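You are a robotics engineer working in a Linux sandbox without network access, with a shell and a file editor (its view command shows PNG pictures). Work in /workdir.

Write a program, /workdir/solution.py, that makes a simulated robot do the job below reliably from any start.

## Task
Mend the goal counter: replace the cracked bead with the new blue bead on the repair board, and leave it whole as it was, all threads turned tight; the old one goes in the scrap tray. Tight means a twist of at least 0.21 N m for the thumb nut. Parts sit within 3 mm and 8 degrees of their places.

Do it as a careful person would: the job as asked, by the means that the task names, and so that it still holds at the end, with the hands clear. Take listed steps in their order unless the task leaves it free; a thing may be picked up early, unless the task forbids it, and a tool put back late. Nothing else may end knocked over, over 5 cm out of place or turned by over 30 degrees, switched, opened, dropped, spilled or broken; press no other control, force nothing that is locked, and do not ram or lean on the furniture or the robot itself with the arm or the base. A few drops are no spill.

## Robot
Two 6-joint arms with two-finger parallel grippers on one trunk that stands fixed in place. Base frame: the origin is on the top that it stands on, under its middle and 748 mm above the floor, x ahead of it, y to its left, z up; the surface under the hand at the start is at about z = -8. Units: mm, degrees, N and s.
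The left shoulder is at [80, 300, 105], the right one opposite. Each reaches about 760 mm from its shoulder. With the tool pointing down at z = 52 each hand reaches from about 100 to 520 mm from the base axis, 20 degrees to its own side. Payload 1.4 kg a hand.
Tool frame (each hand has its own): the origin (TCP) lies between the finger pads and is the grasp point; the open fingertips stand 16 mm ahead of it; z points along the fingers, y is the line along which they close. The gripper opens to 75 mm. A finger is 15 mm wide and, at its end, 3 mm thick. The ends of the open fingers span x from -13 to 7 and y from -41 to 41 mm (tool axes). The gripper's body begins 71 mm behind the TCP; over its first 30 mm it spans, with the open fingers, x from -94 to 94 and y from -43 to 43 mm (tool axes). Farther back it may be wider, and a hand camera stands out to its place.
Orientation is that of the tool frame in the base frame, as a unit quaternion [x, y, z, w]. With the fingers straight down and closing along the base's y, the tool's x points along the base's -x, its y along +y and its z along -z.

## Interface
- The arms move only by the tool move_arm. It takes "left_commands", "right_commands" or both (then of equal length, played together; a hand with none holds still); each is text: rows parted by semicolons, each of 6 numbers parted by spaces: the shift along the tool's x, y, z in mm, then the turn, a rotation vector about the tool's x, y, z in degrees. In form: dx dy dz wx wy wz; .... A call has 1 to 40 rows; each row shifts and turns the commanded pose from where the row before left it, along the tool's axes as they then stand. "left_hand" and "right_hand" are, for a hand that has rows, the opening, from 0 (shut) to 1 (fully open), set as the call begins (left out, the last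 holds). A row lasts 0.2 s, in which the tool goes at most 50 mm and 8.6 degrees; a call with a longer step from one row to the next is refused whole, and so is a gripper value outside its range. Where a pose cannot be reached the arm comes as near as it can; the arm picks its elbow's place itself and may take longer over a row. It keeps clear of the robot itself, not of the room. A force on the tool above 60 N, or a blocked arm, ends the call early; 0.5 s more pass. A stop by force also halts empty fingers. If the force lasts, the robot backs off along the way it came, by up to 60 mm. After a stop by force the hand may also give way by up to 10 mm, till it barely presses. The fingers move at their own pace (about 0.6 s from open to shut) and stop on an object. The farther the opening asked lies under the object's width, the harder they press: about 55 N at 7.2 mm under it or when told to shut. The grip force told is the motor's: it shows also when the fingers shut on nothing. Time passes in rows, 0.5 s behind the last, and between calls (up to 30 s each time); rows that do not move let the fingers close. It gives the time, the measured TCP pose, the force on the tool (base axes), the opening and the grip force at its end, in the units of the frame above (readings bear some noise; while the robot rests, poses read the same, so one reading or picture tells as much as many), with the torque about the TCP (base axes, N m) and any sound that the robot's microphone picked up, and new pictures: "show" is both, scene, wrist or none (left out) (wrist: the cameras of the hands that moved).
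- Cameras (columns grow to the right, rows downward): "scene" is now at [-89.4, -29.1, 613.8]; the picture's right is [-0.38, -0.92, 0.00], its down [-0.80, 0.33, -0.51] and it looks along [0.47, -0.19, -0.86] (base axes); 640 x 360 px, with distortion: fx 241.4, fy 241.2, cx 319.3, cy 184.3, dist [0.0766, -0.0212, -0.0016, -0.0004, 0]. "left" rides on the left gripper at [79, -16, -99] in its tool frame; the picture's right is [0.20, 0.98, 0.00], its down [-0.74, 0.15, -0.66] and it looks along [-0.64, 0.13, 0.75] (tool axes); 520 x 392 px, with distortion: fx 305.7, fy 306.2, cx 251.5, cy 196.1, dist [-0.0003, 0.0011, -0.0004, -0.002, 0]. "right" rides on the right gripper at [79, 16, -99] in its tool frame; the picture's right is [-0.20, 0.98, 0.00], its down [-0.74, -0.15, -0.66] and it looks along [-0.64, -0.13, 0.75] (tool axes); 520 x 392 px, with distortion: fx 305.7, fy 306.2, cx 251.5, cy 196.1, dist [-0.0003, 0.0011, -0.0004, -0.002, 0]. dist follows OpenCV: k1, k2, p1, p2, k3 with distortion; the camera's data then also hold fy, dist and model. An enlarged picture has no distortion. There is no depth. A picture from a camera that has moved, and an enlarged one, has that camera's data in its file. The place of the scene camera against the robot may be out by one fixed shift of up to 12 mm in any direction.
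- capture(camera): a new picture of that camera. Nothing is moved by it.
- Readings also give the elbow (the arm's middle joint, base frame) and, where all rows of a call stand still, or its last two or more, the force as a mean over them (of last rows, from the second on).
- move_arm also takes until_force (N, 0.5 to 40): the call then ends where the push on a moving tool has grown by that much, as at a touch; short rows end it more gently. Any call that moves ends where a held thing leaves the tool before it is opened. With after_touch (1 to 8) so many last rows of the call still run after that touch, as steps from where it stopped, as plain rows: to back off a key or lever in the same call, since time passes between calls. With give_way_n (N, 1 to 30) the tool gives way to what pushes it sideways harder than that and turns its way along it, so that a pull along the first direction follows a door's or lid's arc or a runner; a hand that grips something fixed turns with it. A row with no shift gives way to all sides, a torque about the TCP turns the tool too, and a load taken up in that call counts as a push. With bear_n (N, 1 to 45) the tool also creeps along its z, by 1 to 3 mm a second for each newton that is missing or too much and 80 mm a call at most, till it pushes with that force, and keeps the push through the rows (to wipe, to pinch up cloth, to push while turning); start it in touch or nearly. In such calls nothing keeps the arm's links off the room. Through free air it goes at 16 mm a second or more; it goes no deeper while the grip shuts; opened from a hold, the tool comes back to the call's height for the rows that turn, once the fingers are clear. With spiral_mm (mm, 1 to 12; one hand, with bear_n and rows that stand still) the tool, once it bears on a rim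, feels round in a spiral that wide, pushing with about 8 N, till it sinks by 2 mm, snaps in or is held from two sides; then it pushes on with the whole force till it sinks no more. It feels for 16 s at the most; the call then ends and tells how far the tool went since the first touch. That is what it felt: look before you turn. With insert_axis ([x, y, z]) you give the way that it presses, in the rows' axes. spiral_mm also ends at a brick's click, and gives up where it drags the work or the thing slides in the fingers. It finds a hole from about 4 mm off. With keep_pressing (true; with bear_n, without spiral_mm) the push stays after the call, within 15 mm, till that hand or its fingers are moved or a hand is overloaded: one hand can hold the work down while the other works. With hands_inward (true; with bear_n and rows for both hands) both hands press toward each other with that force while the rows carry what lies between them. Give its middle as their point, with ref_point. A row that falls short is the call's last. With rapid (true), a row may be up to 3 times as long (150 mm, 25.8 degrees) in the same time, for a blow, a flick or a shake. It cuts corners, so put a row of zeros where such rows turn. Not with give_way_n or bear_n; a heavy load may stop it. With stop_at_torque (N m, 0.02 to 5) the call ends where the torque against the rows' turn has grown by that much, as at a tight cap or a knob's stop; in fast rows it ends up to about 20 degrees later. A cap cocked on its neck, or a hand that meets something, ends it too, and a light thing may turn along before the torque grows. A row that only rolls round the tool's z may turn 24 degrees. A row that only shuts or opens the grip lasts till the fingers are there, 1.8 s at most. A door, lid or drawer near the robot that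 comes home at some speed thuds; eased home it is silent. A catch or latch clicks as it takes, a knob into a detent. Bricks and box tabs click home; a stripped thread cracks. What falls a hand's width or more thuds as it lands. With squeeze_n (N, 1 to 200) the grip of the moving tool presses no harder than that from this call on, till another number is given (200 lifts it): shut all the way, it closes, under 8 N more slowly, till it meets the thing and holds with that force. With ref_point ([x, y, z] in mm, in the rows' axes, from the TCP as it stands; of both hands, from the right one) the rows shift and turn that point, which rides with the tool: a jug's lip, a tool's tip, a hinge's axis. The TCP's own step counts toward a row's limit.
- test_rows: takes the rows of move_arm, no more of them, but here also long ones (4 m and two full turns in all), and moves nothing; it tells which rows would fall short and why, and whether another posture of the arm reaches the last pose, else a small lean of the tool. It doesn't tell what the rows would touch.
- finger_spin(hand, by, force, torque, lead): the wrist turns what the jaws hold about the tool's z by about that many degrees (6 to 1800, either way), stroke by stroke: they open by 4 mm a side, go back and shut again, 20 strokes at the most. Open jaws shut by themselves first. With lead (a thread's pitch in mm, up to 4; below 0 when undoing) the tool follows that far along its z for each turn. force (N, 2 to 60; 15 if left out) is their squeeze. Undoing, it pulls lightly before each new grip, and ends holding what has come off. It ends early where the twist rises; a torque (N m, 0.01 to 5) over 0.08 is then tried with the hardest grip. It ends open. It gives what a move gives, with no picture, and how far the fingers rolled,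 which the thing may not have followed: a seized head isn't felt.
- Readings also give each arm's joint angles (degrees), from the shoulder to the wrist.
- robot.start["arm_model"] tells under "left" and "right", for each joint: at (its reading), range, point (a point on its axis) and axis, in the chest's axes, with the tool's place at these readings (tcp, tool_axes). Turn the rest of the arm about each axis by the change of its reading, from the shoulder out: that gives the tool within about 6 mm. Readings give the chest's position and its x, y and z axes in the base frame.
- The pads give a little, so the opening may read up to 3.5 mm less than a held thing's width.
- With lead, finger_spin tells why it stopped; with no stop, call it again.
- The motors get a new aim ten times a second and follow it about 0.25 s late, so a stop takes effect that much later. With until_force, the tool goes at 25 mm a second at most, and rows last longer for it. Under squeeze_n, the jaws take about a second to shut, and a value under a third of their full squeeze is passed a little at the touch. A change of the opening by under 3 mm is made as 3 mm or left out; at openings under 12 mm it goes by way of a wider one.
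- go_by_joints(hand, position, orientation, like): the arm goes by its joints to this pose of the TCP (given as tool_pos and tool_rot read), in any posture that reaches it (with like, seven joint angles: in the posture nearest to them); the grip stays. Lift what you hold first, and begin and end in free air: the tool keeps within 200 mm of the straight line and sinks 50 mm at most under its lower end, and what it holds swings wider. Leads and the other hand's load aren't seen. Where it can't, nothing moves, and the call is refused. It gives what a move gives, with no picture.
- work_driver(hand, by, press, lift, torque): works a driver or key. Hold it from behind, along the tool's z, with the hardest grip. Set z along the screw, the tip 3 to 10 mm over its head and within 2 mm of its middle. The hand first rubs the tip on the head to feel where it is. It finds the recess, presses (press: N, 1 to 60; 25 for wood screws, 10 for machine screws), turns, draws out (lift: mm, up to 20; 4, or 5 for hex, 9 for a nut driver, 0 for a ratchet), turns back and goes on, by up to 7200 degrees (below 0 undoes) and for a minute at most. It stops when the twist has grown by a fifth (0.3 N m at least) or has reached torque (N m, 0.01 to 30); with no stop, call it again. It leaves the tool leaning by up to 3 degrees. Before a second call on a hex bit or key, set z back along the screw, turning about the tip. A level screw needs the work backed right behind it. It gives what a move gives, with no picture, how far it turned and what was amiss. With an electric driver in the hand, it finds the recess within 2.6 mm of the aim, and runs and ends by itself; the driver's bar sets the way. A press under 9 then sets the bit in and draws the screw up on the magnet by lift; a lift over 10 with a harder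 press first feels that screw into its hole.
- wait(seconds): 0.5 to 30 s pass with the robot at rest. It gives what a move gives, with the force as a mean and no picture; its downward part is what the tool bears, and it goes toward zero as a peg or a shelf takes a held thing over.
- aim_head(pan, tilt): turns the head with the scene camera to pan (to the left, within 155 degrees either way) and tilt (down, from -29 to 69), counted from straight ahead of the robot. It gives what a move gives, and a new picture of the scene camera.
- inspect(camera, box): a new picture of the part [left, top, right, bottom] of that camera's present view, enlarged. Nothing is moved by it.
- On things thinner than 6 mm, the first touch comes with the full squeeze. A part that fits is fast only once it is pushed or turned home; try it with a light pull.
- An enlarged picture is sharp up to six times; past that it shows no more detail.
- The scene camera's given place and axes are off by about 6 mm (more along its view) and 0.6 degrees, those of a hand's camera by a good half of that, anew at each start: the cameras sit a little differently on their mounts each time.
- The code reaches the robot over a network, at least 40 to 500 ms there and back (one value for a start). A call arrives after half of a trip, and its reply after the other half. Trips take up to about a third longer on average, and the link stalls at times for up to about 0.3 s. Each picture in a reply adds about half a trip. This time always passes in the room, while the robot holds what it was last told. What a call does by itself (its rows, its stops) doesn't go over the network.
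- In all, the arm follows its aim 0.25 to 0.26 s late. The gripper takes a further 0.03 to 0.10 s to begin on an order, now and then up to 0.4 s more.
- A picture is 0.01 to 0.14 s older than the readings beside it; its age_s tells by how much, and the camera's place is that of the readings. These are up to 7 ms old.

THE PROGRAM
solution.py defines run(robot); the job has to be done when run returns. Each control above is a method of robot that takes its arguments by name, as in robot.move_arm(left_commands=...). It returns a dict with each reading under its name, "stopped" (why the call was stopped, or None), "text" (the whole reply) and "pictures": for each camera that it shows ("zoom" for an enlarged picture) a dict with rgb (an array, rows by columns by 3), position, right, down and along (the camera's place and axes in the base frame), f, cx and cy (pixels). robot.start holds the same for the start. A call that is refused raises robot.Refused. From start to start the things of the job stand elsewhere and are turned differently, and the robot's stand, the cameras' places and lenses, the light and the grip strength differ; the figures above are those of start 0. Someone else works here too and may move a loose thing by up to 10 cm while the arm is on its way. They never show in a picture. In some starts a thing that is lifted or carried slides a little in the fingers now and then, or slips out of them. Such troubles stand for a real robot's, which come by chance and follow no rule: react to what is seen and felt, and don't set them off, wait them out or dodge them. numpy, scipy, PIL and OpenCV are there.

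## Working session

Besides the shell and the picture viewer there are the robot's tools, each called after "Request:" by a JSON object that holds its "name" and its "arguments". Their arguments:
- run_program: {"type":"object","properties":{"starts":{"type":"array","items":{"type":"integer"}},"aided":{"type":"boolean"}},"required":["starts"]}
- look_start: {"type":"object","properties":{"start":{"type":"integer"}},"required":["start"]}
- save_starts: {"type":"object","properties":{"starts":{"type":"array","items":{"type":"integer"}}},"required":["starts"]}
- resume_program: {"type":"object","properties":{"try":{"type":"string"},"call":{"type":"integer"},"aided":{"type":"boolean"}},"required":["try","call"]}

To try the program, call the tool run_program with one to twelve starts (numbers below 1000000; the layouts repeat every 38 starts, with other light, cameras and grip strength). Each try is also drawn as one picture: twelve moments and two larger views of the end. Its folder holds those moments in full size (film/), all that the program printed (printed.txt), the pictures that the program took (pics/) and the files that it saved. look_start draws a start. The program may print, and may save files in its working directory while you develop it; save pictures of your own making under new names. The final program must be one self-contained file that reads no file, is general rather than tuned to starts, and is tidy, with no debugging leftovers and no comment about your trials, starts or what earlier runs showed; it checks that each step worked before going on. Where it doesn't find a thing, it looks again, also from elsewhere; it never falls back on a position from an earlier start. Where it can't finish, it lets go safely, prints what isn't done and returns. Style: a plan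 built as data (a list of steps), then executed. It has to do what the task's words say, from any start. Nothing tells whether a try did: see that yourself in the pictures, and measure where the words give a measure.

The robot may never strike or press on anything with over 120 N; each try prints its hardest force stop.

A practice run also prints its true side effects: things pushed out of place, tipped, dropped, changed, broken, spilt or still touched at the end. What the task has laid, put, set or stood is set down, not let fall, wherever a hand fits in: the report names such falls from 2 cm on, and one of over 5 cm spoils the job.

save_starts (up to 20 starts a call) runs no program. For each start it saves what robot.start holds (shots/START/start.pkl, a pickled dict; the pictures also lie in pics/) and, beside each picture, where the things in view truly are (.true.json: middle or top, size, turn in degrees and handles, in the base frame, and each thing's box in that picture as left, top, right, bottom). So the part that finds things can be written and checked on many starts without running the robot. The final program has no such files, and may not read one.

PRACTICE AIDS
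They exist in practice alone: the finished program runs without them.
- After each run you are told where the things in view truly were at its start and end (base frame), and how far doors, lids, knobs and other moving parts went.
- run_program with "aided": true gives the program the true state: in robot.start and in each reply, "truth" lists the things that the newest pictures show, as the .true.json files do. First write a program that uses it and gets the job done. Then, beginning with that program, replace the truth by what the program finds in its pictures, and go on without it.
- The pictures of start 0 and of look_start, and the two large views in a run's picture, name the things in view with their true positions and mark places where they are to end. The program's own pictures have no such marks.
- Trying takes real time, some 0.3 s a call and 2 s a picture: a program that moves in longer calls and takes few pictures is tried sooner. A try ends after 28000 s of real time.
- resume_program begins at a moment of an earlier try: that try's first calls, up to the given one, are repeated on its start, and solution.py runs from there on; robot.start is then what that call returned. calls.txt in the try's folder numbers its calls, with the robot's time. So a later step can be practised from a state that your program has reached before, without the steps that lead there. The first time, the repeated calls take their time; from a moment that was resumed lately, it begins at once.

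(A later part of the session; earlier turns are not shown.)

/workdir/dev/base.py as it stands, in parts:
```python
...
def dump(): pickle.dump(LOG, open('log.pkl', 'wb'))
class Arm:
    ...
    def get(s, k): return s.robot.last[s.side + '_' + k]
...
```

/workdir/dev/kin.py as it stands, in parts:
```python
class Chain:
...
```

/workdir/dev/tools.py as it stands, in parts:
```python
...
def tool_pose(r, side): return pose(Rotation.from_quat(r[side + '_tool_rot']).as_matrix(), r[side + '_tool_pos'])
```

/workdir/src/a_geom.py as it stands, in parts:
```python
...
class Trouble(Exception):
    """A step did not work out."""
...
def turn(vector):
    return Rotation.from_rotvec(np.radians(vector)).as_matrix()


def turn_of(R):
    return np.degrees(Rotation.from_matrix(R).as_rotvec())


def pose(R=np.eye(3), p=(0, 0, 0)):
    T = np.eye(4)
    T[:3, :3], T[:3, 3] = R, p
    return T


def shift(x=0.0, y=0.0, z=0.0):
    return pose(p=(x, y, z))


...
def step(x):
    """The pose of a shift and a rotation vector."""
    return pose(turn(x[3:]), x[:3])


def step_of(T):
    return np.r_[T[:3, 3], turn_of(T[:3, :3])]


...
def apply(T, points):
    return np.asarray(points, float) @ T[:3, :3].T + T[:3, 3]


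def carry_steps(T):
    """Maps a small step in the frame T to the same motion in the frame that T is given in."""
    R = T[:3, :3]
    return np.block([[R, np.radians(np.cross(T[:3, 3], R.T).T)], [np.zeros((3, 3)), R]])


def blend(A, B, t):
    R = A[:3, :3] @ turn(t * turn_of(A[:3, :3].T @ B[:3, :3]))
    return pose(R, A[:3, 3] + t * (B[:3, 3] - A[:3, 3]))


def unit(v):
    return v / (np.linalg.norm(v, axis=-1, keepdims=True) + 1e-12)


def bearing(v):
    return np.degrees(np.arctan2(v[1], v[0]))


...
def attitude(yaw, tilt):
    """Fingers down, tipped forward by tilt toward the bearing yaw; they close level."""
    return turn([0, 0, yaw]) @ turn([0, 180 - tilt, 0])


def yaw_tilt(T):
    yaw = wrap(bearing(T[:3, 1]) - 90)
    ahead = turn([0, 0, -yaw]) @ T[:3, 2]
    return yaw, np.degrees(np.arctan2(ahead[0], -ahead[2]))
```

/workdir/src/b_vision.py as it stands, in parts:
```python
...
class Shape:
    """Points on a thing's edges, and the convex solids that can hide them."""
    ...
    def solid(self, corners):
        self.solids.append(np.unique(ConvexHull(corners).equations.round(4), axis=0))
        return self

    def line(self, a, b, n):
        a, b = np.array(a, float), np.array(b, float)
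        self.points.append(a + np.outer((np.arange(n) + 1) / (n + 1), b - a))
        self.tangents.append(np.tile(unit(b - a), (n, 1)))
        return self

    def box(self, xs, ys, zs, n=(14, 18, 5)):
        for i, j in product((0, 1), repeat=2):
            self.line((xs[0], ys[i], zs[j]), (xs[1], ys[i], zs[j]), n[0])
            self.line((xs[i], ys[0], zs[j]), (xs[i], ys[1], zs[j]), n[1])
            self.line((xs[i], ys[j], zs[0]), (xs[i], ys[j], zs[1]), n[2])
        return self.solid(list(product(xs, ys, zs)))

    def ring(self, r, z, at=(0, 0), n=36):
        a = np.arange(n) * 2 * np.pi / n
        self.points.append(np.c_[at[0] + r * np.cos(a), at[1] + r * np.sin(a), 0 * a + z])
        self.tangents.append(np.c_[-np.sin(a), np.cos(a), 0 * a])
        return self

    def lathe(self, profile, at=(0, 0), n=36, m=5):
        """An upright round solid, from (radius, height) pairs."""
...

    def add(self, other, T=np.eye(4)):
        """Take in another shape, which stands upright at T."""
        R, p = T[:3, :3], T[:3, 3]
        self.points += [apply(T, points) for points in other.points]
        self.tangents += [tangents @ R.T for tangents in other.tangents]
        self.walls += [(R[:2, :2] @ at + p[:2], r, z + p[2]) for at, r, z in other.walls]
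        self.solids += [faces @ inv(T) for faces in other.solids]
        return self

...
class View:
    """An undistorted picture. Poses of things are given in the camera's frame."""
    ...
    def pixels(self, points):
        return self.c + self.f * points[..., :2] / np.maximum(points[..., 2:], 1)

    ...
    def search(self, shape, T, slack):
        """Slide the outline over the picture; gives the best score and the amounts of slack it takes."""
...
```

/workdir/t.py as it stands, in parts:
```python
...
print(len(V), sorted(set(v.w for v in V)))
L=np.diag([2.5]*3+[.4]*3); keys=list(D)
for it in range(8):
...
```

View /tmp/m.png

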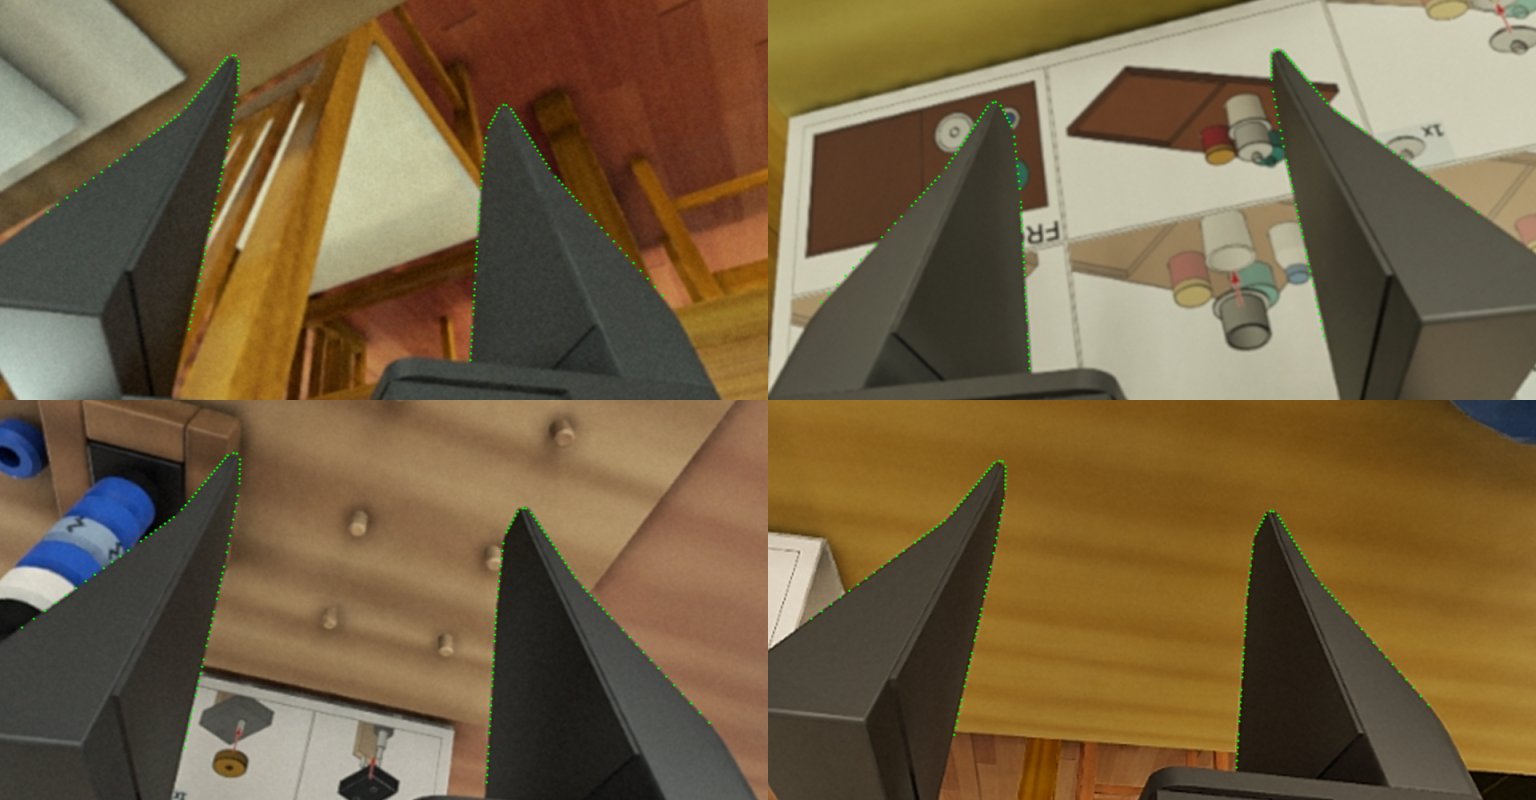

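```bash
cd /workdir && python3 - <<'E'
s=open('t.py').read()
a=s.index('D=dict'); b=s.index('V=[]')
s=s[:a]+'''D=dict(zt=14,zf=14.9,xn0=6.2,f0=-4.6,f1=-17.6,f5=-43.7,t0=2.5,t1=5.9,t3=17.6,z1=-16.3,x1=8.7,x3=11.7,y0=0,y1=0,y5=0,zk=0)
def build(d,w=75):
    S=Shape()
    for sg in (1,-1):
        far=[(d['xn0'],d['y0'],d['zt']),(d['f0'],d['y0'],d['zf']),(d['f1'],d['y1'],d['zk']),(d['f5'],d['y5'],-40)]
        out=[(d['xn0'],d['y0'],d['zt']),(d['xn0'],d['t0'],d['zt']),(d['x1'],d['t1'],d['z1']),(d['x3'],d['t3'],-52)]
        for P,N in ((far,(6,8,24)),(out,(2,16,20))):
            P=[(x,sg*(w/2+y),z) for x,y,z in P]
            for a,b,n in zip(P,P[1:],N): S.line(a,b,n)
    return S
'''+s[b:]
open('t.py','w').write(s)
E
time python3 t.py | tail -7
```

```text
zt=9.49 zf=9.50 xn0=8.91 f0=-1.44 f1=-13.76 f5=-46.65 t0=1.06 t1=5.58 t3=20.43 z1=-16.41 x1=9.09 x3=9.14 y0=-1.65 y1=-1.54 y5=0.72 zk=-3.80 [ 0.55  0.73  0.82  0.89]
zt=9.26 zf=9.28 xn0=9.05 f0=-1.27 f1=-13.57 f5=-46.28 t0=0.98 t1=5.49 t3=20.26 z1=-16.58 x1=9.24 x3=9.29 y0=-1.72 y1=-1.61 y5=0.64 zk=-4.00 [ 0.55  0.73  0.83  0.89]
zt=9.05 zf=9.07 xn0=9.19 f0=-1.11 f1=-13.39 f5=-45.93 t0=0.91 t1=5.41 t3=20.10 z1=-16.75 x1=9.37 x3=9.44 y0=-1.79 y1=-1.68 y5=0.56 zk=-4.19 [ 0.55  0.73  0.83  0.89]
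[ 0.37  0.38  0.27  0.31  0.46  0.55  0.13  0.15  0.29  0.31  0.26  0.29  0.12  0.12  0.14  0.49]
[ 0.06  0.39 -0.08 -0.05 -0.00 -0.01] [ 2.88  2.00  3.07  0.19  0.16  0.13] [ 6.31  5.55  6.60  0.46  0.41  0.40]
left [ 0.75 -0.11 -0.09 -0.04  0.00 -0.01]
right [-0.62  0.89 -0.07 -0.06 -0.01 -0.02]
real	0m11.301s
user	0m11.101s
sys	0m0.630s
```

```bash
cd /workdir && python3 - <<'E'
s=open('t.py').read()
s=s.replace("keys=list(D)","keys=[k for k in D if k!='y0']")
s+='''
LG=pickle.load(open('runs/009_start4/log.pkl','rb'))
st=LG[0][2]; T0=inv(View(st['pictures']['left']).T)@tool_pose(st,'left'); ways=[v.ways for v in V if v.name=='shots/4/start.pklleft'][0]
for n,k,r in LG[-26:]:
    if 'left_width' in r: w=r['left_width']
    for kind,p in r.get('pictures',{}).items():
        v=View(p); F=v.fit(build(D,w),T0,L,ways); print(kind,w,L@F.ways,'%.2f'%F.quality,F.count)
'''
open('t.py','w').write(s)
E
time python3 t.py | tail -30
```

```text
116 [74.9, 75.0, 75.1]
zt=13.93 zf=14.31 xn0=6.51 f0=-4.27 f1=-17.11 f5=-50.26 t0=2.67 t1=7.09 t3=21.65 z1=-14.10 x1=7.33 x3=8.55 y1=-0.04 y5=1.76 zk=-0.33 [ 0.48  0.61  0.71  0.78]
zt=14.13 zf=14.31 xn0=6.16 f0=-4.62 f1=-17.42 f5=-52.85 t0=2.77 t1=7.34 t3=23.06 z1=-13.37 x1=6.66 x3=7.07 y1=0.03 y5=2.30 zk=0.10 [ 0.52  0.70  0.80  0.87]
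zt=14.29 zf=14.37 xn0=5.95 f0=-4.85 f1=-17.64 f5=-53.87 t0=2.80 t1=7.42 t3=23.61 z1=-13.03 x1=6.34 x3=6.43 y1=0.06 y5=2.49 zk=0.34 [ 0.53  0.71  0.82  0.88]
zt=14.36 zf=14.41 xn0=5.85 f0=-4.95 f1=-17.77 f5=-54.30 t0=2.82 t1=7.46 t3=23.84 z1=-12.87 x1=6.19 x3=6.16 y1=0.08 y5=2.56 zk=0.44 [ 0.54  0.71  0.81  0.88]
zt=14.40 zf=14.43 xn0=5.80 f0=-5.00 f1=-17.82 f5=-54.46 t0=2.82 t1=7.47 t3=23.93 z1=-12.80 x1=6.13 x3=6.05 y1=0.09 y5=2.58 zk=0.48 [ 0.54  0.71  0.81  0.88]
zt=14.41 zf=14.44 xn0=5.78 f0=-5.02 f1=-17.85 f5=-54.53 t0=2.83 t1=7.48 t3=23.97 z1=-12.77 x1=6.10 x3=6.00 y1=0.09 y5=2.60 zk=0.49 [ 0.54  0.71  0.81  0.88]
zt=14.42 zf=14.44 xn0=5.78 f0=-5.03 f1=-17.86 f5=-54.57 t0=2.83 t1=7.48 t3=23.98 z1=-12.75 x1=6.09 x3=5.98 y1=0.09 y5=2.60 zk=0.50 [ 0.54  0.72  0.81  0.88]
zt=14.42 zf=14.44 xn0=5.77 f0=-5.04 f1=-17.87 f5=-54.58 t0=2.83 t1=7.48 t3=23.99 z1=-12.74 x1=6.08 x3=5.97 y1=0.09 y5=2.60 zk=0.50 [ 0.54  0.72  0.81  0.88]
[ 0.22  0.23  0.21  0.24  0.42  0.41  0.04  0.08  0.24  0.26  0.22  0.28  0.05  0.08  0.44]
[-0.00  0.39 -0.01 -0.05 -0.01 -0.01] [ 3.01  2.04  3.20  0.19  0.16  0.13] [ 6.71  6.52  6.94  0.47  0.39  0.40]
left [ 0.69  0.63 -0.03 -0.05 -0.01 -0.01]
right [-0.70  0.15  0.00 -0.06 -0.02 -0.02]Traceback (most recent call last):
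  File "/workdir/t.py", line 48, in <module>
    v=View(p); F=v.fit(build(D,w),T0,L,ways); print(kind,w,L@F.ways,'%.2f'%F.quality,F.count)
                       ~~~~~^^^^^
  File "/workdir/t.py", line 10, in build
    for a,b,n in zip(P,P[1:],N): S.line(a,b,n)
                                 ~~~~~~^^^^^^^
  File "<string>", line 14, in line
ValueError: setting an array element with a sequence. The requested array has an inhomogeneous shape after 1 dimensions. The detected shape was (3,) + inhomogeneous part.

real	0m11.318s
user	0m11.146s
sys	0m0.588s
```

```bash
cd /workdir && sed -i "s/^for n,k,r in LG\[-26:\]:/w=75\nfor n,k,r in LG[-26:]:/" t.py && python3 t.py | tail -18
```

```text
zoom 75 [ 1.26 -2.93  0.22 -0.04  0.08  0.05] 0.83 40
zoom 75 [ 1.29 -2.91  0.33 -0.12 -0.05  0.11] 0.86 65
left 75.0 [ 1.33 -2.92 -0.06 -0.17  0.02  0.07] 0.74 152
zoom 75.0 [ 1.27 -2.96  0.09 -0.24  0.05  0.00] 0.74 141
zoom 75.0 [ 1.33 -2.92  0.34 -0.06  0.12  0.09] 0.76 53
zoom 75.0 [ 1.29 -2.90  0.33 -0.10 -0.04  0.11] 0.89 62
left 75.0 [ 1.26 -2.92 -0.18 -0.19 -0.07  0.10] 0.77 152
zoom 75.0 [ 1.25 -2.96 -0.04 -0.18  0.04  0.09] 0.78 73
left 53.0 [ 1.25 -2.95 -0.16 -0.20 -0.06  0.02] 0.78 152
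zoom 53.0 [ 1.29 -2.97  0.22 -0.20  0.15  0.04] 0.74 54
left 38.0 [ 1.38 -2.97 -0.34 -0.22  0.01 -0.00] 0.80 152
zoom 38.0 [ 1.32 -2.98  0.27 -0.31  0.12  0.10] 0.73 71
left 26.0 [ 1.39 -3.01 -0.41 -0.20 -0.07 -0.03] 0.78 152
zoom 26.0 [ 1.33 -3.02  0.17 -0.27  0.13 -0.13] 0.62 76
left 15.0 [ 1.95 -3.12 -1.28 -0.14 -0.03  0.05] 0.63 152
zoom 15.0 [ 2.18 -3.20 -1.37 -0.07  0.07  0.07] 0.58 82
left 0.0 [-1.14 -2.46  0.56 -0.29 -0.07  0.03] 0.27 152
zoom 0.0 [ 0.96 -2.13 -0.08 -0.06  0.04 -0.03] 0.33 81
```

```bash
cd /workdir && cp t.py dev/fingerfit.py && python3 - <<'E'
for f in ('dev/base','dev/kin'): exec(open(f+'.py').read())
np.set_printoptions(precision=1,suppress=True)
st=pickle.load(open('shots/0/start.pkl','rb'))
ch=Chain(st,'left'); print((ch.pt-ch.p0)@ch.R0); print(ch.ax@ch.R0); print(ch.pt); print(ch.lim)
print(st['arm_model']['left'])
E
ls runs/010_start4/film; python3 -c "
import json;t=json.load(open('/workdir/shots/4/pics/000_scene.true.json'));t=t['things'] if isinstance(t,dict) else t
for x in t: print(x)"
```

```text
[[ 244.7    6.9   79.3]
 [ 225.3    6.1   38.1]
 [ 207.8    3.2 -225.3]
 [ -44.    -0.7 -240.2]
 [ -83.5   -0.6 -166.2]
 [ -44.    -0.  -131. ]]
[[-0.  0.  1.]
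 [-0.  1. -0.]
 [-0.  1. -0.]
 [-0.  1. -0.]
 [-1. -0. -0.]
 [-0.  0. -1.]]
[[ 59.8 299.9  64.1]
 [ 79.8 299.6 105. ]
 [100.8 299.4 368.2]
 [352.8 296.3 379.8]
 [391.3 295.8 305.3]
 [351.3 295.9 270.6]]
[[-148.  173.]
 [ -88.  118.]
 [   2.  175.]
 [ -88.   88.]
 [   2.  178.]
 [-118.  118.]]
{'at': [0.71, 4.57, 0.01, 96.55, 79.64, 89.41, 0.87], 'range': [[-148.0, 173.0], [-88.0, 118.0], [0.0, 0.0], [2.0, 175.0], [-88.0, 88.0], [2.0, 178.0], [-118.0, 118.0]], 'point': [[60.0, 300.0, -40.9], [80.0, 299.7, 0.0], [80.0, 299.7, 0.0], [101.0, 299.5, 263.2], [353.0, 296.4, 274.8], [391.5, 295.9, 200.3], [351.5, 296.0, 165.6]], 'axis': [[0.0, 0.0, -1.0], [0.0124, 0.9999, 0.0], [0.0, 0.0, 0.0], [0.0124, 0.9999, 0.0], [0.0124, 0.9999, 0.0], [0.9998, -0.0123, -0.0131], [0.0133, 0.0101, 0.9999]], 'slides': [False, False, False, False, False, False, False], 'tcp': [305.8, 294.6, 35.2], 'tool_axes': [[-0.9999, -0.0028, 0.0133], [-0.003, 0.9999, -0.01], [-0.0133, -0.0101, -0.9999]]}
00_0s.png
01_12s.png
02_32s.png
03_43s.png
04_53s.png
05_69s.png
06_82s.png
07_99s.png
08_111s.png
09_124s.png
10_148s.png
11_157s.png
{'name': 'blue bead', 'centre': [344.0, 190.0, 39.0], 'size': [24.0, 24.0, 13.0], 'yaw': -91.0, 'tilt': 0, 'foot_top_z': [32.0, 45.0], 'box': [323, 145, 333, 151]}
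{'name': 'blue bead', 'centre': [344.0, 190.0, 52.0], 'size': [24.0, 24.0, 13.0], 'yaw': -91.0, 'tilt': 0, 'foot_top_z': [45.0, 58.0], 'box': [323, 142, 333, 147]}
{'name': 'blue bead', 'centre': [301.0, 293.0, 10.0], 'size': [24.0, 24.0, 13.0], 'yaw': -57.0, 'tilt': 0, 'foot_top_z': [3.0, 16.0], 'box': [279, 147, 290, 156]}
{'name': 'blue bead', 'centre': [344.0, 190.0, 78.0], 'size': [24.0, 24.0, 13.0], 'yaw': -91.0, 'tilt': 0, 'foot_top_z': [71.0, 85.0], 'box': [323, 134, 334, 140]}
{'name': 'white bead', 'centre': [344.0, 190.0, 91.0], 'size': [24.0, 24.0, 13.0], 'yaw': -91.0, 'tilt': 0, 'foot_top_z': [85.0, 98.0], 'box': [323, 129, 334, 136]}
{'name': 'rubber bumper', 'centre': [344.0, 190.0, 102.0], 'size': [21.0, 21.0, 8.0], 'yaw': -91.0, 'tilt': 0, 'foot_top_z': [98.0, 106.0], 'box': [324, 126, 333, 132]}
{'name': 'end bracket', 'centre': [353.0, 190.0, 132.0], 'size': [38.0, 52.0, 13.0], 'yaw': -91.0, 'tilt': 0, 'foot_top_z': [125.0, 138.0], 'box': [318, 104, 343, 129]}
{'name': 'thumb nut', 'centre': [344.0, 190.0, 144.0], 'size': [28.0, 28.0, 12.0], 'yaw': -91.0, 'tilt': 0, 'foot_top_z': [138.0, 150.0], 'box': [323, 108, 336, 120]}
{'name': 'cracked bead', 'centre': [344.0, 190.0, 65.0], 'size': [24.0, 24.0, 13.0], 'yaw': -91.0, 'tilt': 0, 'foot_top_z': [58.0, 71.0], 'box': [323, 138, 333, 143]}
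{'name': 'scrap', 'top': [314.0, 49.0, 7.0], 'size': [94.0, 94.0], 'yaw': -91.0}
{'name': 'linen napkin', 'centre': [357.0, -332.0, 11.0], 'corners': [[404.0, -241.0, -4.0], [372.0, -199.0, -5.0], [302.0, -358.0, 12.0], [415.0, -410.0, 16.0]], 'top_z': 42.0, 'own_corners': [[379.0, -318.0, -5.0], [394.0, -416.0, -2.0], [415.0, -410.0, 16.0], [372.0, -199.0, -5.0]], 'lies_open': 0.28, 'box': [484, 192, 597, 254]}
{'name': 'counter frame', 'centre': [352.0, 190.0, 77.0], 'size': [38.0, 49.0, 148.0], 'yaw': -91.0, 'tilt': 0, 'foot_top_z': [3.0, 151.0], 'box': [318, 112, 339, 158]}
{'name': 'repair board', 'centre': [344.0, 190.0, 8.0], 'size': [431.0, 281.0, 27.0], 'yaw': -91.0, 'tilt': 0, 'foot_top_z': [-5.0, 22.0], 'box': [242, 96, 424, 234]}
{'name': 'guest tray leaflet', 'centre': [605.0, -364.0, 127.0], 'size': [420.0, 193.0, 265.0], 'yaw': -91.0, 'tilt': 0, 'foot_top_z': [-5.0, 260.0], 'box': [473, 15, 662, 209]}
{'name': 'goal counter leaflet', 'centre': [607.0, 199.0, 127.0], 'size': [420.0, 193.0, 265.0], 'yaw': -92.0, 'tilt': 0, 'foot_top_z': [-5.0, 260.0], 'box': [286, -3, 475, 137]}
{'name': 'scrap tray', 'centre': [314.0, 49.0, 13.0], 'size': [100.0, 100.0, 20.0], 'yaw': -91.0, 'tilt': 0, 'foot_top_z': [3.0, 24.0], 'box': [350, 156, 402, 204]}
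```

View /workdir/runs/010_start4/film.png

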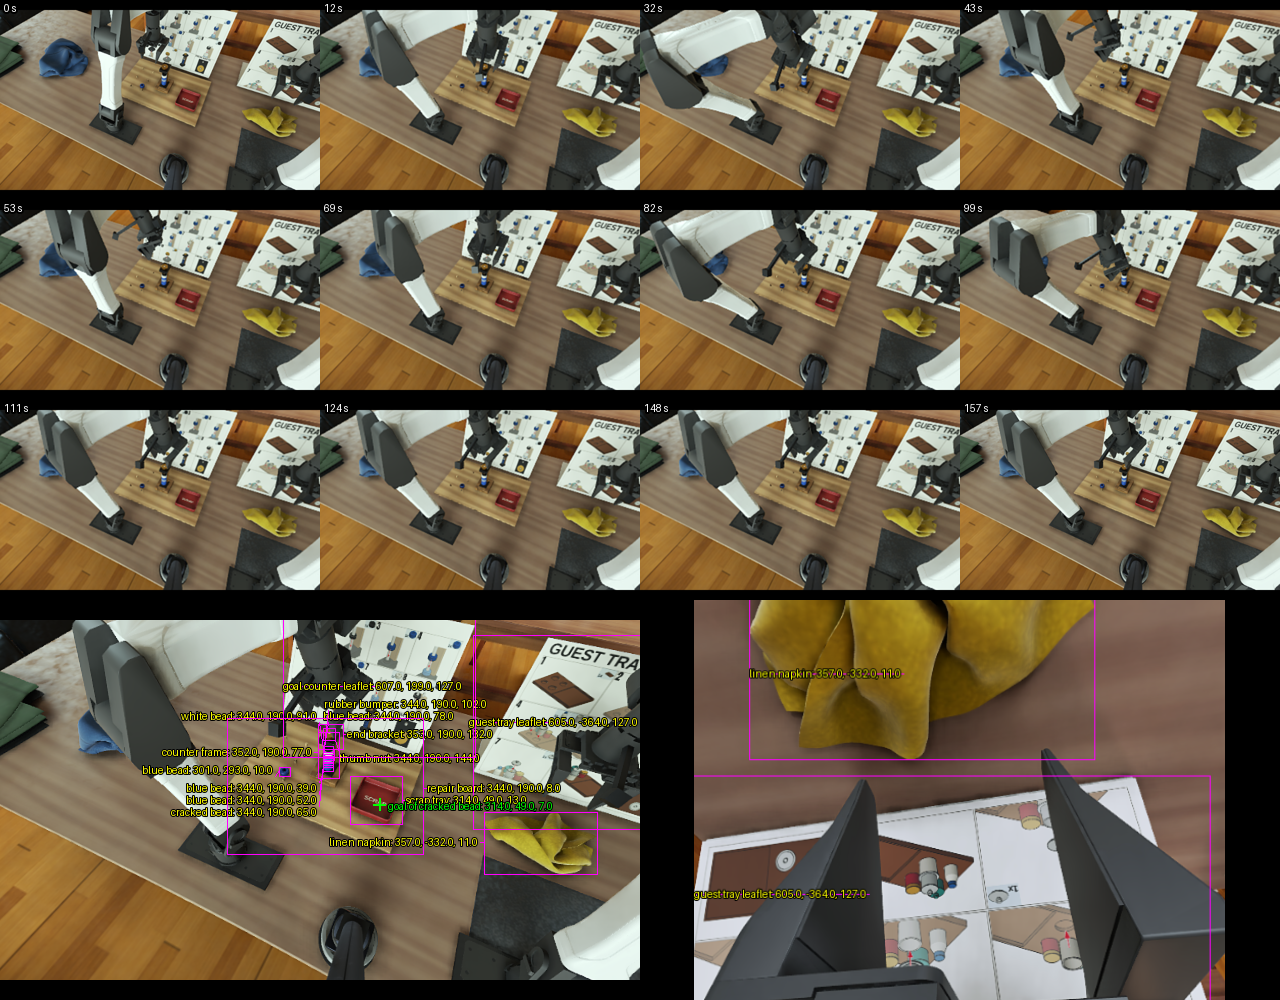

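```bash
cd /workdir && python3 t2.py | grep -v "^[a-z ].*\]$" | head -20; python3 t2.py | grep "    shift" | sed 's/play.*//' ; python3 - <<'E'
import pickle
L=pickle.load(open('runs/010_start4/log.pkl','rb'))
for n,k,r in L[6:9]:
    if n=='move_arm': print(r['text']); print(list(r.keys()))
E
```

```text
010_start4
010_start0
010_start13
    shift [ 4.06 -1.69 -5.05]    yaw [-0.02]    joint [ 0.61  0.14 -0.46  1.61  1.65 -1.58]    cam [-1.94  2.45 -1.93]    crot [ 0.18 -0.10 -0.30]    scale [ 0.01]    
    shift [-14.41  -4.61  -2.92]    yaw [-1.57]    joint [ 1.67  0.01  0.28 -4.60 -0.17 -0.87]    cam [ 2.65 -0.37 -2.07]    crot [-0.26  0.18 -0.58]    scale [ 0.51]    
    shift [ 1.14 -0.30 -3.82]    yaw [ 0.14]    joint [ 0.02  0.02 -0.50  0.89 -0.60 -1.26]    cam [-0.92  0.17 -2.68]    crot [-0.30 -0.37  1.12]    scale [-0.07]    
time_s: 8.8
left_tool_pos: [270.7, 224.2, 196.7]
left_tool_rot: [0.251, 0.96, -0.037, 0.12]
left_contact_force: [-1.2, 0.4, -0.2]
left_mean force: [-1.47, -0.03, -1.54]
left_moment: [0.0, -0.02, 0.01]
left_width: 75.0
left_finger_force: 0.0
left_joint angles: [19.5, -11.5, 0.0, 97.5, 79.9, 87.0, -9.6]
left_elbow: [29.0, 310.9, 364.0]
right_tool_pos: [397.6, -294.2, 121.6]
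right_tool_rot: [0.003, 1.0, 0.006, -0.011]
right_contact_force: [-0.9, -0.4, -1.4]
right_mean force: [-0.01, -0.1, -0.03]
right_moment: [-0.02, -0.02, 0.0]
right_width: 75.0
right_finger_force: 0.1
right_joint angles: [0.5, 26.0, 0.0, 73.6, 81.7, 89.3, 0.8]
right_elbow: [195.9, -299.1, 342.1]
left joints allow a turn about the tool's z of: [110.0, -140.0]
chest position: [-0.1, -0.0, 104.9]
chest axes: [[1.0, 0.0, 0.0], [0.0, 1.0, 0.0], [0.0, 0.0, 1.0]]
head pan, tilt: [24.7, 58.0]
['stopped', 'text', 'time_s', 'left_tool_pos', 'left_tool_rot', 'left_contact_force', 'left_mean force', 'left_moment', 'left_width', 'left_finger_force', 'left_joint angles', 'left_elbow', 'right_tool_pos', 'right_tool_rot', 'right_contact_force', 'right_mean force', 'right_moment', 'right_width', 'right_finger_force', 'right_joint angles', 'right_elbow', "left joints allow a turn about the tool's z of", 'chest position', 'chest axes', 'head pan, tilt', 'truth', 'pictures']
```

```bash
cd /workdir && cat > src/c_models.py <<'E'
# ---------------------------------------------------------------- what the things look like

PIN_Y = 29.0
STACK_Z, ROD_TOP, STUD_TOP = 22.0, 130.0, 158.0
FINGER_CORNER = np.array([6.0, 0.0, 14.4])
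FULL_OPENING = 75.0

Kind = namedtuple("Kind", "shape height width middle pinch squeeze")
BEAD = Kind(Shape().lathe([(10.4, 0), (13, 2.5), (13, 11.5), (10.4, 14)]).ring(5.75, 14, n=24),
            14, 26, 0, 2.5, 20)
BUMPER = Kind(Shape().lathe([(10.8, 0.3), (10.8, 8.7)]).ring(5.75, 9, n=24), 9, 22, 0, 2.0, 12)
BRACKET = Kind(Shape().box((-19.8, 19.8), (-17.7, 36.7), (0, 14)), 14, 40, 9.5, 3.0, 30)
NUT = Kind(Shape().lathe([(7.6, 0), (7.6, 4.2)], m=2).lathe([(15, 4.2), (15, 12.8)], n=48), 13, 30, 0, 3.5, 30)

FRAME = (Shape().box((-37.8, 37.8), (-35.6, 51.8), (0, 20)).box((-20.3, 20.3), (-18.5, 33), (0, 22.2))
         .box((-11.5, 11.5), (24, 33.75), (22.2, ROD_TOP), (6, 3, 36))
         .lathe([(5, 22), (5, ROD_TOP)], n=12, m=40))
BOARD = Shape().box((-230, 230), (-150, 150), (-9, 0), (40, 26, 1))


def finger_outline(width):
    shape = Shape()
    for side in (1, -1):
        far = [(5.8, 0, 14.4), (-5.05, 0, 14.4), (-17.9, 0.1, 0.5), (-54.6, 2.6, -40)]
        near = [(5.8, 0, 14.4), (5.8, 2.83, 14.4), (6.1, 7.48, -12.75), (6, 24, -52)]
        for corners, counts in ((far, (6, 8, 24)), (near, (2, 16, 20))):
            corners = [(x, side * (width / 2 + y), z) for x, y, z in corners]
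            for a, b, n in zip(corners, corners[1:], counts):
                shape.line(a, b, n)
    return shape


def hand_corners(width):
    """The gripper as convex pieces, in the tool frame."""
    cuts = [(14.4, (-5, 6), 3), (0.5, (-18, 6), 5.5), (-13, (-30, 6), 7.5), (-52, (-66, 6), 24), (-70, (-82, 6), 24)]
    pieces = [[(x, side * (width / 2 + y), z) for z, xs, thick in run for x in xs for y in (0, thick)]
              for side in (1, -1) for run in (cuts[:3], cuts[2:])]
    return pieces + [list(product((-94, 8), (-48, 48), (-70, -105)))]


def solids(pieces):
    shape = Shape()
    for corners in pieces:
        shape.solid(corners)
    return shape


E
python3 - <<'E'
s=open('/workdir/src/b_vision.py').read()
s=s.replace('''    def add(self, other, T=np.eye(4)):
        """Take in another shape, which stands upright at T."""
        R, p = T[:3, :3], T[:3, 3]
        self.points += [apply(T, points) for points in other.points]
        self.tangents += [tangents @ R.T for tangents in other.tangents]
        self.walls += [(R[:2, :2] @ at + p[:2], r, z + p[2]) for at, r, z in other.walls]
        self.solids += [faces @ inv(T) for faces in other.solids]
''','''    def add(self, other, scale=1.0, T=np.eye(4)):
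        """Take in another shape, which stands upright at T."""
        R, p = T[:3, :3], T[:3, 3]
        self.points += [apply(T, scale * points) for points in other.points]
        self.tangents += [tangents @ R.T for tangents in other.tangents]
        self.walls += [(scale * R[:2, :2] @ at + p[:2], scale * r, scale * z + p[2]) for at, r, z in other.walls]
        self.solids += [faces * [1, 1, 1, scale] @ inv(T) for faces in other.solids]
''')
open('/workdir/src/b_vision.py','w').write(s)
E
cat > src/d_arm.py <<'E'
# ---------------------------------------------------------------- the arm

class Chain:
    """The arm's kinematics, by the joint readings."""

    JOINTS = [0, 1, 3, 4, 5, 6]

    def __init__(self, start, side):
        model = start["arm_model"][side]
        chest = pose(np.array(start["chest axes"], float).T, start["chest position"])
        at, self.limits, points, axes = (np.array(model[key], float)[self.JOINTS]
                                         for key in ("at", "range", "point", "axis"))
        self.zero, self.points, self.axes = at, apply(chest, points), unit(axes @ chest[:3, :3].T)
        self.end = chest @ pose(turn(turn_of(np.array(model["tool_axes"]).T)), model["tcp"])

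    def links(self, q):
        """The tool's pose, and a point on each joint's axis with that axis."""
        R, p, points, axes = np.eye(3), np.zeros(3), [], []
        for point, axis, bend in zip(self.points, self.axes, turn(self.axes * (q - self.zero)[:, None])):
            points.append(R @ point + p)
            axes.append(R @ axis)
            R = R @ bend
            p = points[-1] - R @ point
        return pose(R, p) @ self.end, np.array(points), np.array(axes)

    def forward(self, q):
        return self.links(q)[0]

    def jacobian(self, q):
        """The tool's pose, and its step along its own axes for a degree of each joint."""
        T, points, axes = self.links(q)
        return T, np.vstack([(np.radians(np.cross(axes, T[:3, 3] - points)) @ T[:3, :3]).T, (axes @ T[:3, :3]).T])

    def spare(self, q):
        return min((q - self.limits[:, 0]).min(), (self.limits[:, 1] - q).min())

    def inverse(self, goal, q):
        weights = np.array([1, 1, 1, 3, 3, 3])
        for _ in range(25):
            T, J = self.jacobian(q)
            gap, J = weights * step_of(inv(T) @ goal), weights[:, None] * J
            if abs(gap).max() < 0.01:
                return q
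            change = np.linalg.solve(J.T @ J + 1e-3 * np.eye(6), J.T @ gap)
            q = q + change * min(1, 25 / abs(change).max())
        return None


class Arm:
    """A soft arm with sticky joints: each joint is aimed past its goal by its sag and its friction."""

    def __init__(self, robot, side):
        self.robot, self.side, self.chain = robot, side, Chain(robot.start, side)
        self.take(robot.start)
        self.aim = pose(attitude(*5 * np.round(np.array(yaw_tilt(self.read_pose)) / 5)), self.read_pose[:3, 3])
        self.drag = np.c_[np.zeros(6), [0.5, 0.9, 1.0, 0.8, 0.7, 0.7]]
        self.drag_doubt = np.tile(np.diag([0.7, 0.2]) ** 2, (6, 1, 1))
        self.heading = np.zeros(6)

    def read(self, name):
        return np.array(self.reply[self.side + "_" + name], float)

    def take(self, reply):
        """Keep a reply; the rounded joint readings are sharpened by the tool's pose."""
        self.reply = reply
        self.width = float(self.read("width"))
        self.read_pose = pose(Rotation.from_quat(self.read("tool_rot")).as_matrix(), self.read("tool_pos"))
        q = self.read("joint angles")[Chain.JOINTS]
        T, J = self.chain.jacobian(q)
        self.q = q + np.linalg.solve(J.T @ J + 0.5 * np.eye(6), J.T @ step_of(inv(T) @ self.read_pose))

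    def send(self, aims, rest, opening=None, **options):
        """Command joint aims, one a row, then rest. Tells whether the calls ran to their end."""
        rows = []
        for goal in map(self.chain.forward, aims):
            whole, origin = step_of(inv(self.aim) @ goal), self.aim
            n = int(max(np.linalg.norm(whole[:3]) / 48, np.linalg.norm(whole[3:]) / 8.4)) + 1
            for i in range(n):
                last, self.aim = self.aim, blend(origin, goal, (i + 1) / n)
                rows.append(step_of(inv(last) @ self.aim))
        rows += [np.zeros(6)] * rest
        if opening is not None:
            options[self.side + "_hand"] = float(np.clip(opening / FULL_OPENING, 0, 1))
        for i in range(0, len(rows), 40):
            options[self.side + "_commands"] = "; ".join(" ".join("%.4f" % v for v in row) for row in rows[i:i + 40])
            self.take(self.robot.move_arm(**options))
            if self.reply["stopped"] or "out of reach" in self.reply["text"]:
                self.take(self.robot.wait(seconds=1))
                self.aim = self.chain.forward(self.q + self.drag[:, 0])
                self.drag_doubt[:, 0, 0] = 1.0
                return False
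        return True

    def grip(self, opening, **options):
        """Move the fingers while the joints go slack."""
        return self.send([self.q + self.drag[:, 0]], 5, opening, **options)

    def follow(self, path, free=True, rest=4, **options):
        """Go through joint readings. Where the tool ends in free air, the miss teaches the drag."""
        path = np.array(path)
        steps = np.diff(np.vstack([self.q, path]), axis=0)
        ways = np.sign(steps) * (abs(steps).sum(0) > 0.04)
        aims = path + self.drag[:, 0] + self.drag[:, 1] * ways
        if not self.send(aims, rest, **options):
            return False
        self.drag_doubt += np.diag([1, 0.3]) * 0.0005 * (1 + abs(steps).sum())
        last_run = (abs(steps) * np.cumprod((ways == ways[-1])[::-1], axis=0)[::-1]).sum(0)
        for j in np.flatnonzero(abs(ways[-1]) * last_run + ways[-1] * (self.q - path[-1]) > 0.12):
            self.heading[j] = ways[-1, j]
            if free and rest >= 3:
                h, doubt = np.array([1, ways[-1, j]]), self.drag_doubt[j]
                gain = doubt @ h / (h @ doubt @ h + 0.12 ** 2)
                self.drag[j] += gain * (aims[-1, j] - self.q[j] - h @ self.drag[j])
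                doubt -= np.outer(gain, h @ doubt)
        self.drag[:, 1] = self.drag[:, 1].clip(0.2, 1.6)
        return True


E
cat > dev/rec.py <<'E'


# ---- development logging
import pickle, time, traceback
np.set_printoptions(precision=2, suppress=True, linewidth=200, sign=' ', floatmode='fixed')
LOG = []
class Rec:
    def __init__(s, robot): s.r = robot; s.start = robot.start; s.Refused = robot.Refused; s.last = robot.start; LOG.append(('start', {}, robot.start))
    def __getattr__(s, n):
        def f(**k):
            r = getattr(s.r, n)(**k); LOG.append((n, k, r)); s.last = r
            extra = [l for l in r['text'].split('\n') if not l.startswith(('time_s', 'left', 'right', 'chest', 'head')) or 'reach' in l]
            if n not in ('inspect', 'capture', 'aim_head') and (extra or r['stopped']): print('   [%d] %s' % (len(LOG) - 1, ' | '.join(extra)[:300]))
            return r
        return f
def truth(r, name):
    t = r['truth']; t = t['things'] if isinstance(t, dict) else t
    return [x for x in t if x['name'] == name]
_run = run
def run(robot):
    t = time.process_time()
    try: _run(Rec(robot))
    except Exception: traceback.print_exc(file=__import__('sys').stdout)
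    finally:
        print('cpu %.0f calls %d' % (time.process_time() - t, len(LOG)))
        pickle.dump(LOG, open('log.pkl', 'wb'))
E
python3 - <<'E'
for f in ('src/a_geom','src/b_vision','src/c_models','src/d_arm','dev/tools'): exec(open('/workdir/'+f+'.py').read())
A=np.array([yaw_tilt(tool_pose(pickle.load(open(f,'rb')),s)) for f in glob.glob('/workdir/shots/*/start.pkl') for s in ('left','right')]); print(A.min(0),A.max(0))
E
df -h /workdir | tail -1
```

```text
[-0.91 -1.38] [ 1.15  0.01]
/dev/vda        252G  1.9G   80G   3% /
```

```bash
cd /workdir && python3 t2.py | grep "    shift" | sed 's/.*play/play/'
```

```text
play [-0.15 -0.04 -0.03 -0.02 -0.06 -0.01]    wrot [ 0.35 -0.49  0.11]
play [-0.14  0.05 -0.03 -0.03 -0.08 -0.08]    wrot [-0.29 -1.22 -0.66]
play [-0.15 -0.03 -0.02 -0.03 -0.08 -0.02]    wrot [ 0.62  0.00 -0.36]
```

```bash
cd /workdir && python3 - <<'E'
s=open('/workdir/src/d_arm.py').read()
s=s.replace('''        self.heading = np.zeros(6)
''','''        self.lag = np.zeros(6)
''').replace('''            self.heading[j] = ways[-1, j]
            if free and rest >= 3:
                h, doubt = np.array([1, ways[-1, j]]), self.drag_doubt[j]
                gain = doubt @ h / (h @ doubt @ h + 0.12 ** 2)
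                self.drag[j] += gain * (aims[-1, j] - self.q[j] - h @ self.drag[j])
                doubt -= np.outer(gain, h @ doubt)
''','''            h, doubt = np.array([1, ways[-1, j]]), self.drag_doubt[j]
            gain = doubt @ h / (h @ doubt @ h + 0.12 ** 2)
            self.drag[j] += gain * (aims[-1, j] - self.q[j] - h @ self.drag[j])
            doubt -= np.outer(gain, h @ doubt)
''').replace('''        for j in np.flatnonzero(abs(ways[-1]) * last_run + ways[-1] * (self.q - path[-1]) > 0.12):
''','''        last_run = np.maximum(abs(ways[-1]) * last_run + ways[-1] * (self.q - path[-1]), 0)
        self.lag = np.clip(self.lag + ways[-1] * last_run, -self.BACKLASH, self.BACKLASH)
        for j in np.flatnonzero(free * (last_run > 0.12)):
''').replace('''its sag and its friction."""
''','''its sag and its friction."""

    BACKLASH = np.array([0.15, 0.02, 0.02, 0.02, 0.07, 0.03])
''')
open('/workdir/src/d_arm.py','w').write(s)
E
cat > src/e_hand.py <<'E'
# ---------------------------------------------------------------- the working hand

class Hand:
    """The working arm and its camera, in the board frame.

    A Kalman filter learns from every look at the counter: the board's pose, the zero errors of the
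    joints, their passing errors, the gripper's seat on the wrist, and the size of the things.
    """

    BOARD, ZERO, PASSING, SEAT, SCALE = np.s_[0:6], np.s_[6:12], np.s_[12:18], np.s_[18:24], 24
    PASSING_ERROR = np.array([0.07, 0.05, 0.05, 0.08, 0.08, 0.15])

    def __init__(self, arm, board, scale):
        self.arm, self.robot, self.board, self.scale = arm, arm.robot, board, scale
        self.zero, self.passing, self.seat = np.zeros(6), np.zeros(6), np.eye(4)
        self.doubt = np.diag(np.r_[9, 9, 9, 0.5, 0.5, 2.5, 1.5, 1, 1, 3, 2, 2, self.PASSING_ERROR,
                                   1, 1, 1.5, 0.3, 0.3, 0.3, 0.03] ** 2)
        self.mount, self.full_view, self.seen_from = None, None, arm.q

    def at(self, q):
        return inv(self.board) @ self.arm.chain.forward(q + self.zero + self.passing) @ self.seat

    @property
    def tool(self):
        return self.at(self.arm.q - self.arm.lag)

    def joints(self, T, q=None):
        """The joint readings that put the tool at T; None where it can't be had."""
        error = self.zero + self.passing
        q = self.arm.chain.inverse(self.board @ T @ inv(self.seat), (self.arm.q if q is None else q) + error)
        return None if q is None or self.arm.chain.spare(q - error) < 3.5 else q - error

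    # seeing

    def find_fingers(self):
        """Measure where the camera sits against the fingertips."""
        side = self.arm.side
        view = View(self.robot.capture(camera=side)["pictures"][side])
        shape, guess = finger_outline(self.arm.width), inv(view.T) @ self.arm.read_pose
        slack, fits = np.diag([3, 3, 3, 0.2, 0.2, 0.2]), []
        for depth in (-1.6, -0.8, 0, 0.8, 1.6):
            ways = np.r_[depth * guess[2, :3], 0, 0, 0]
            fits.append(view.fit(shape, guess, slack, ways + view.search(shape, guess @ step(slack @ ways), slack)[1]))
        best = max(fits, key=lambda fit: fit.quality)
        self.mount, self.full_view = inv(best.T), view
        return best.quality > 0.45

    def look(self, points=None):
        """A picture of the hand's camera, enlarged to the given points."""
        side, full = self.arm.side, self.full_view
        if points is None:
            view = View(self.robot.capture(camera=side)["pictures"][side])
        else:
            uv = full.pixels(apply(inv(self.tool @ self.mount), points)).clip(0, full.size)
            half = full.size / 2 * np.clip((np.ptp(uv, axis=0) / full.size).max() + 0.06, 0.25, 1)
            middle = np.clip((uv.min(0) + uv.max(0)) / 2, half, full.size - half)
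            box = [int(round(v)) for v in (*(middle - half), *(middle + half))]
            view = View(self.robot.inspect(camera=side, box=box)["pictures"]["zoom"])
        view.T = self.tool @ self.mount
        view.screens = [(solids(hand_corners(self.arm.width)), inv(self.mount), 1.2)]
        return view

    def locate(self, view, shape, least=0.25):
        """Fit a shape that stands at the origin, and learn from it if it fits."""
        kept = np.exp(-abs(self.arm.q - self.seen_from).sum() / 30 - 0.1)
        fade = np.r_[np.ones(12), [kept] * 6, np.ones(7)]
        drift = np.r_[0.15, 0.15, 0.03, 0.02, 0.02, 0.15, np.zeros(6), self.PASSING_ERROR * np.sqrt(1 - kept ** 2), np.zeros(7)]
        self.doubt = self.doubt * np.outer(fade, fade) + np.diag(drift ** 2)
        self.passing, self.seen_from = kept * self.passing, self.arm.q
        tool, root = self.tool, np.linalg.cholesky(self.doubt)
        view.T = tool @ self.mount
        by_joints = -carry_steps(tool) @ self.arm.chain.jacobian(self.arm.q + self.zero)[1]
        effect = np.c_[np.eye(6), by_joints, by_joints, -carry_steps(tool), np.r_[view.T[:3, 3], 0, 0, 0]]
        fit = view.fit(shape, inv(view.T), effect @ root)
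        if fit.quality < least or fit.count < 60:
            return False
        change = root @ fit.ways
        self.board, self.seat = self.board @ step(change[self.BOARD]), self.seat @ step(change[self.SEAT])
        self.zero, self.passing = self.zero + change[self.ZERO], self.passing + change[self.PASSING]
        self.scale *= 1 + change[self.SCALE]
        self.doubt = root @ np.linalg.solve(np.eye(25) + 0.25 * fit.weight, root.T) + np.diag((0.03 * change) ** 2)
        view.T = self.tool @ self.mount
        return True

    # moving

    def trace(self, poses):
        path = [self.arm.q]
        for T in poses:
            path.append(self.joints(T, path[-1]))
            if path[-1] is None:
                raise Trouble("the arm can't get there")
        path = np.array(path[1:])
        return path + self.arm.BACKLASH * np.sign(np.diff(np.vstack([self.arm.q - self.arm.lag, path]), axis=0))

    def glide(self, goal, pace=20, **options):
        """Go straight to a pose, at about pace mm a row."""
        start = self.tool
        gap = step_of(inv(start) @ goal)
        n = int(np.hypot(np.linalg.norm(gap[:3]), 4 * np.linalg.norm(gap[3:])) / pace) + 2
        return self.arm.follow(self.trace([blend(start, goal, t) for t in eased(n)]), **options)

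    def trim(self, goal, within, tries=8):
        """Nudge a few joints at a time, till the fingertips are within so many mm (level, upright) of goal."""
        allowed, extra = np.array([within[0], within[0], within[1], 1.2, 1.2, 1.0]), np.zeros(6)
        for _ in range(tries):
            tool = self.tool
            to_tip = carry_steps(shift(*-apply(tool, (0, 0, 12))) @ tool) / allowed[:, None]
            gap = to_tip @ step_of(inv(tool) @ goal)
            if max(np.hypot(*gap[:2]), *abs(gap[2:])) < 1:
                return True
            J, before, choices = to_tip @ self.arm.chain.jacobian(self.arm.q + self.zero)[1], self.arm.q, []
            for used in list(product((0, 1), repeat=6))[1:]:
                change = np.linalg.lstsq(J * used, gap, rcond=None)[0] * used
                choices.append((((gap - J @ change) ** 2).sum() + ((0.07 * J * used) ** 2).sum(), change))
            change = min(choices, key=lambda choice: choice[0])[1]
            way = np.sign(change)
            change += way * (self.arm.BACKLASH + extra) - abs(way) * self.arm.lag
            self.arm.follow([before + change])
            extra = np.where(way * (self.arm.q - before) < 0.04, extra + 0.1 * abs(way), 0)
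        return False


def eased(n):
    t = np.arange(1, n + 1) / n
    return t * t * (3 - 2 * t)


E
cat > dev/x1.py <<'E'
def grip_pose(T, kind, yaw, tilt, s):
    R = attitude(yaw, tilt)
    return pose(R, apply(T, (0, kind.middle * s, kind.pinch)) + turn([0, 0, yaw]) @ [-2.2, 0, 0] - R @ FINGER_CORNER)
def model(s, n=7, bracket=True, nut=True):
    S = Shape().add(FRAME, s); z = STACK_Z
    for k in ([BUMPER] + [BEAD] * 5 + [BUMPER])[:n]:
        S.add(k.shape, s, shift(z=z * s)); z += k.height
    if bracket: S.add(BRACKET.shape, s, shift(z=130 * s))
    if nut: S.add(NUT.shape, s, shift(z=144 * s))
    return S
BOX = np.array(list(product((-38, 38), (-36, 52), (0, 20))) + list(product((-20, 20), (-18, 37), (165,))))
def setup(robot):
    b = truth(robot.start, 'repair board')[0]
    s = (b['size'][0] + b['size'][1]) / 760; c = np.array(b['centre'][:2] + [b['foot_top_z'][0] + 9 * s])
    side = 'left' if c[1] > -30 else 'right'
    A = Arm(robot, side); H = Hand(A, pose(turn([0, 0, b['yaw']]), c), s)
    p = A.read_pose[:3, 3]
    H.glide(inv(H.board) @ pose(attitude(0, 10), (p[0], p[1], 165))); H.glide(inv(H.board) @ pose(attitude(0, 30), (p[0], p[1], 235)))
    print('fingers', H.find_fingers(), H.mount[:3, 3], s)
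    H.radial = bearing(-apply(inv(H.board), A.chain.points[0]))
    for dy, back, z, t in ((0, 70, 205, 22), (35, 60, 200, 25), (-35, 60, 200, 25), (0, 70, 150, 25), (0, 40, 200, 25)):
        y = H.radial + dy
        H.glide(pose(attitude(y, t), turn([0, 0, y]) @ [-back, 0, z]))
        v = H.look(BOX * 1.2); T0 = H.tool
        print(H.locate(v, model(H.scale)), step_of(inv(T0) @ H.tool), '%.3f' % H.scale, H.zero)
    return H
def run(robot):
    H = setup(robot); A = H.arm
    def see(z):
        v = H.look(BOX * H.scale); T0 = H.tool; ok = H.locate(v, model(H.scale, nut=False))
        f = v.fit(Shape().add(NUT.shape, H.scale), inv(v.T) @ shift(z=z), np.diag([.3, .3, 2, .5, .5, 0])[:, :5])
        print('  see', ok, step_of(inv(T0) @ H.tool), 'nut', step_of(v.T @ f.T), '%.2f' % f.quality, [(x['centre'], x['yaw']) for x in truth(robot.last, 'thumb nut') + truth(robot.last, 'counter frame')])
        return (v.T @ f.T)[2, 3]
    z = see(144 * H.scale)
    def G(yaw, dz=0): return grip_pose(shift(z=z + dz), NUT, H.radial + yaw, 28, H.scale)
    H.glide(G(-50, 25), opening=44); z = see(z)
    for i in range(22):
        H.glide(G(-50), pace=8); n = len(LOG); ok = H.trim(G(-50), (0.7, 0.8))
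        print(i, 'trim', ok, len(LOG) - n, step_of(H.tool @ inv(G(-50)))[3:], H.tool[:3, 3] - G(-50)[:3, 3])
        A.grip(0, squeeze_n=50); print('  grip', A.width, A.read('finger_force'), A.read('mean force'), A.read('moment'), H.tool[:3, 3] - G(-50)[:3, 3])
        if i == 0:
            for a in (-48, -46, -44, -42, -40, -36, -30):
                A.follow(H.trace([G(a)]), free=False); print('   ', a, '%.1f' % (yaw_tilt(H.tool)[0] - H.radial), A.read('moment'), A.read('mean force'))
        a0 = -50 if i else -30
        A.follow(H.trace([G(a0 + (50 - a0) * t, 0.3 * t) for t in eased(16)]), free=False)
        print('  turned', A.width, '%.1f' % (yaw_tilt(H.tool)[0] - H.radial), A.read('mean force'), A.read('moment'), H.tool[:3, 3] - G(50)[:3, 3])
        A.grip(44); z = see(z)
        A.follow(H.trace([G(50 - 100 * t) for t in eased(16)]))
    H.glide(G(-50, 25), pace=8)
E
cat > mk.sh <<'E'
#!/bin/bash
# mk.sh [experiment]: development build
cd /workdir
if [ -n "$1" ]; then cat src/[a-e]_*.py "$@" dev/rec.py > solution.py; else cat src/*.py dev/rec.py dev/hooks.py > solution.py; fi
python3 -m py_compile solution.py
E
chmod +x mk.sh; ./mk.sh dev/x1.py
```

```text
(no output)
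```

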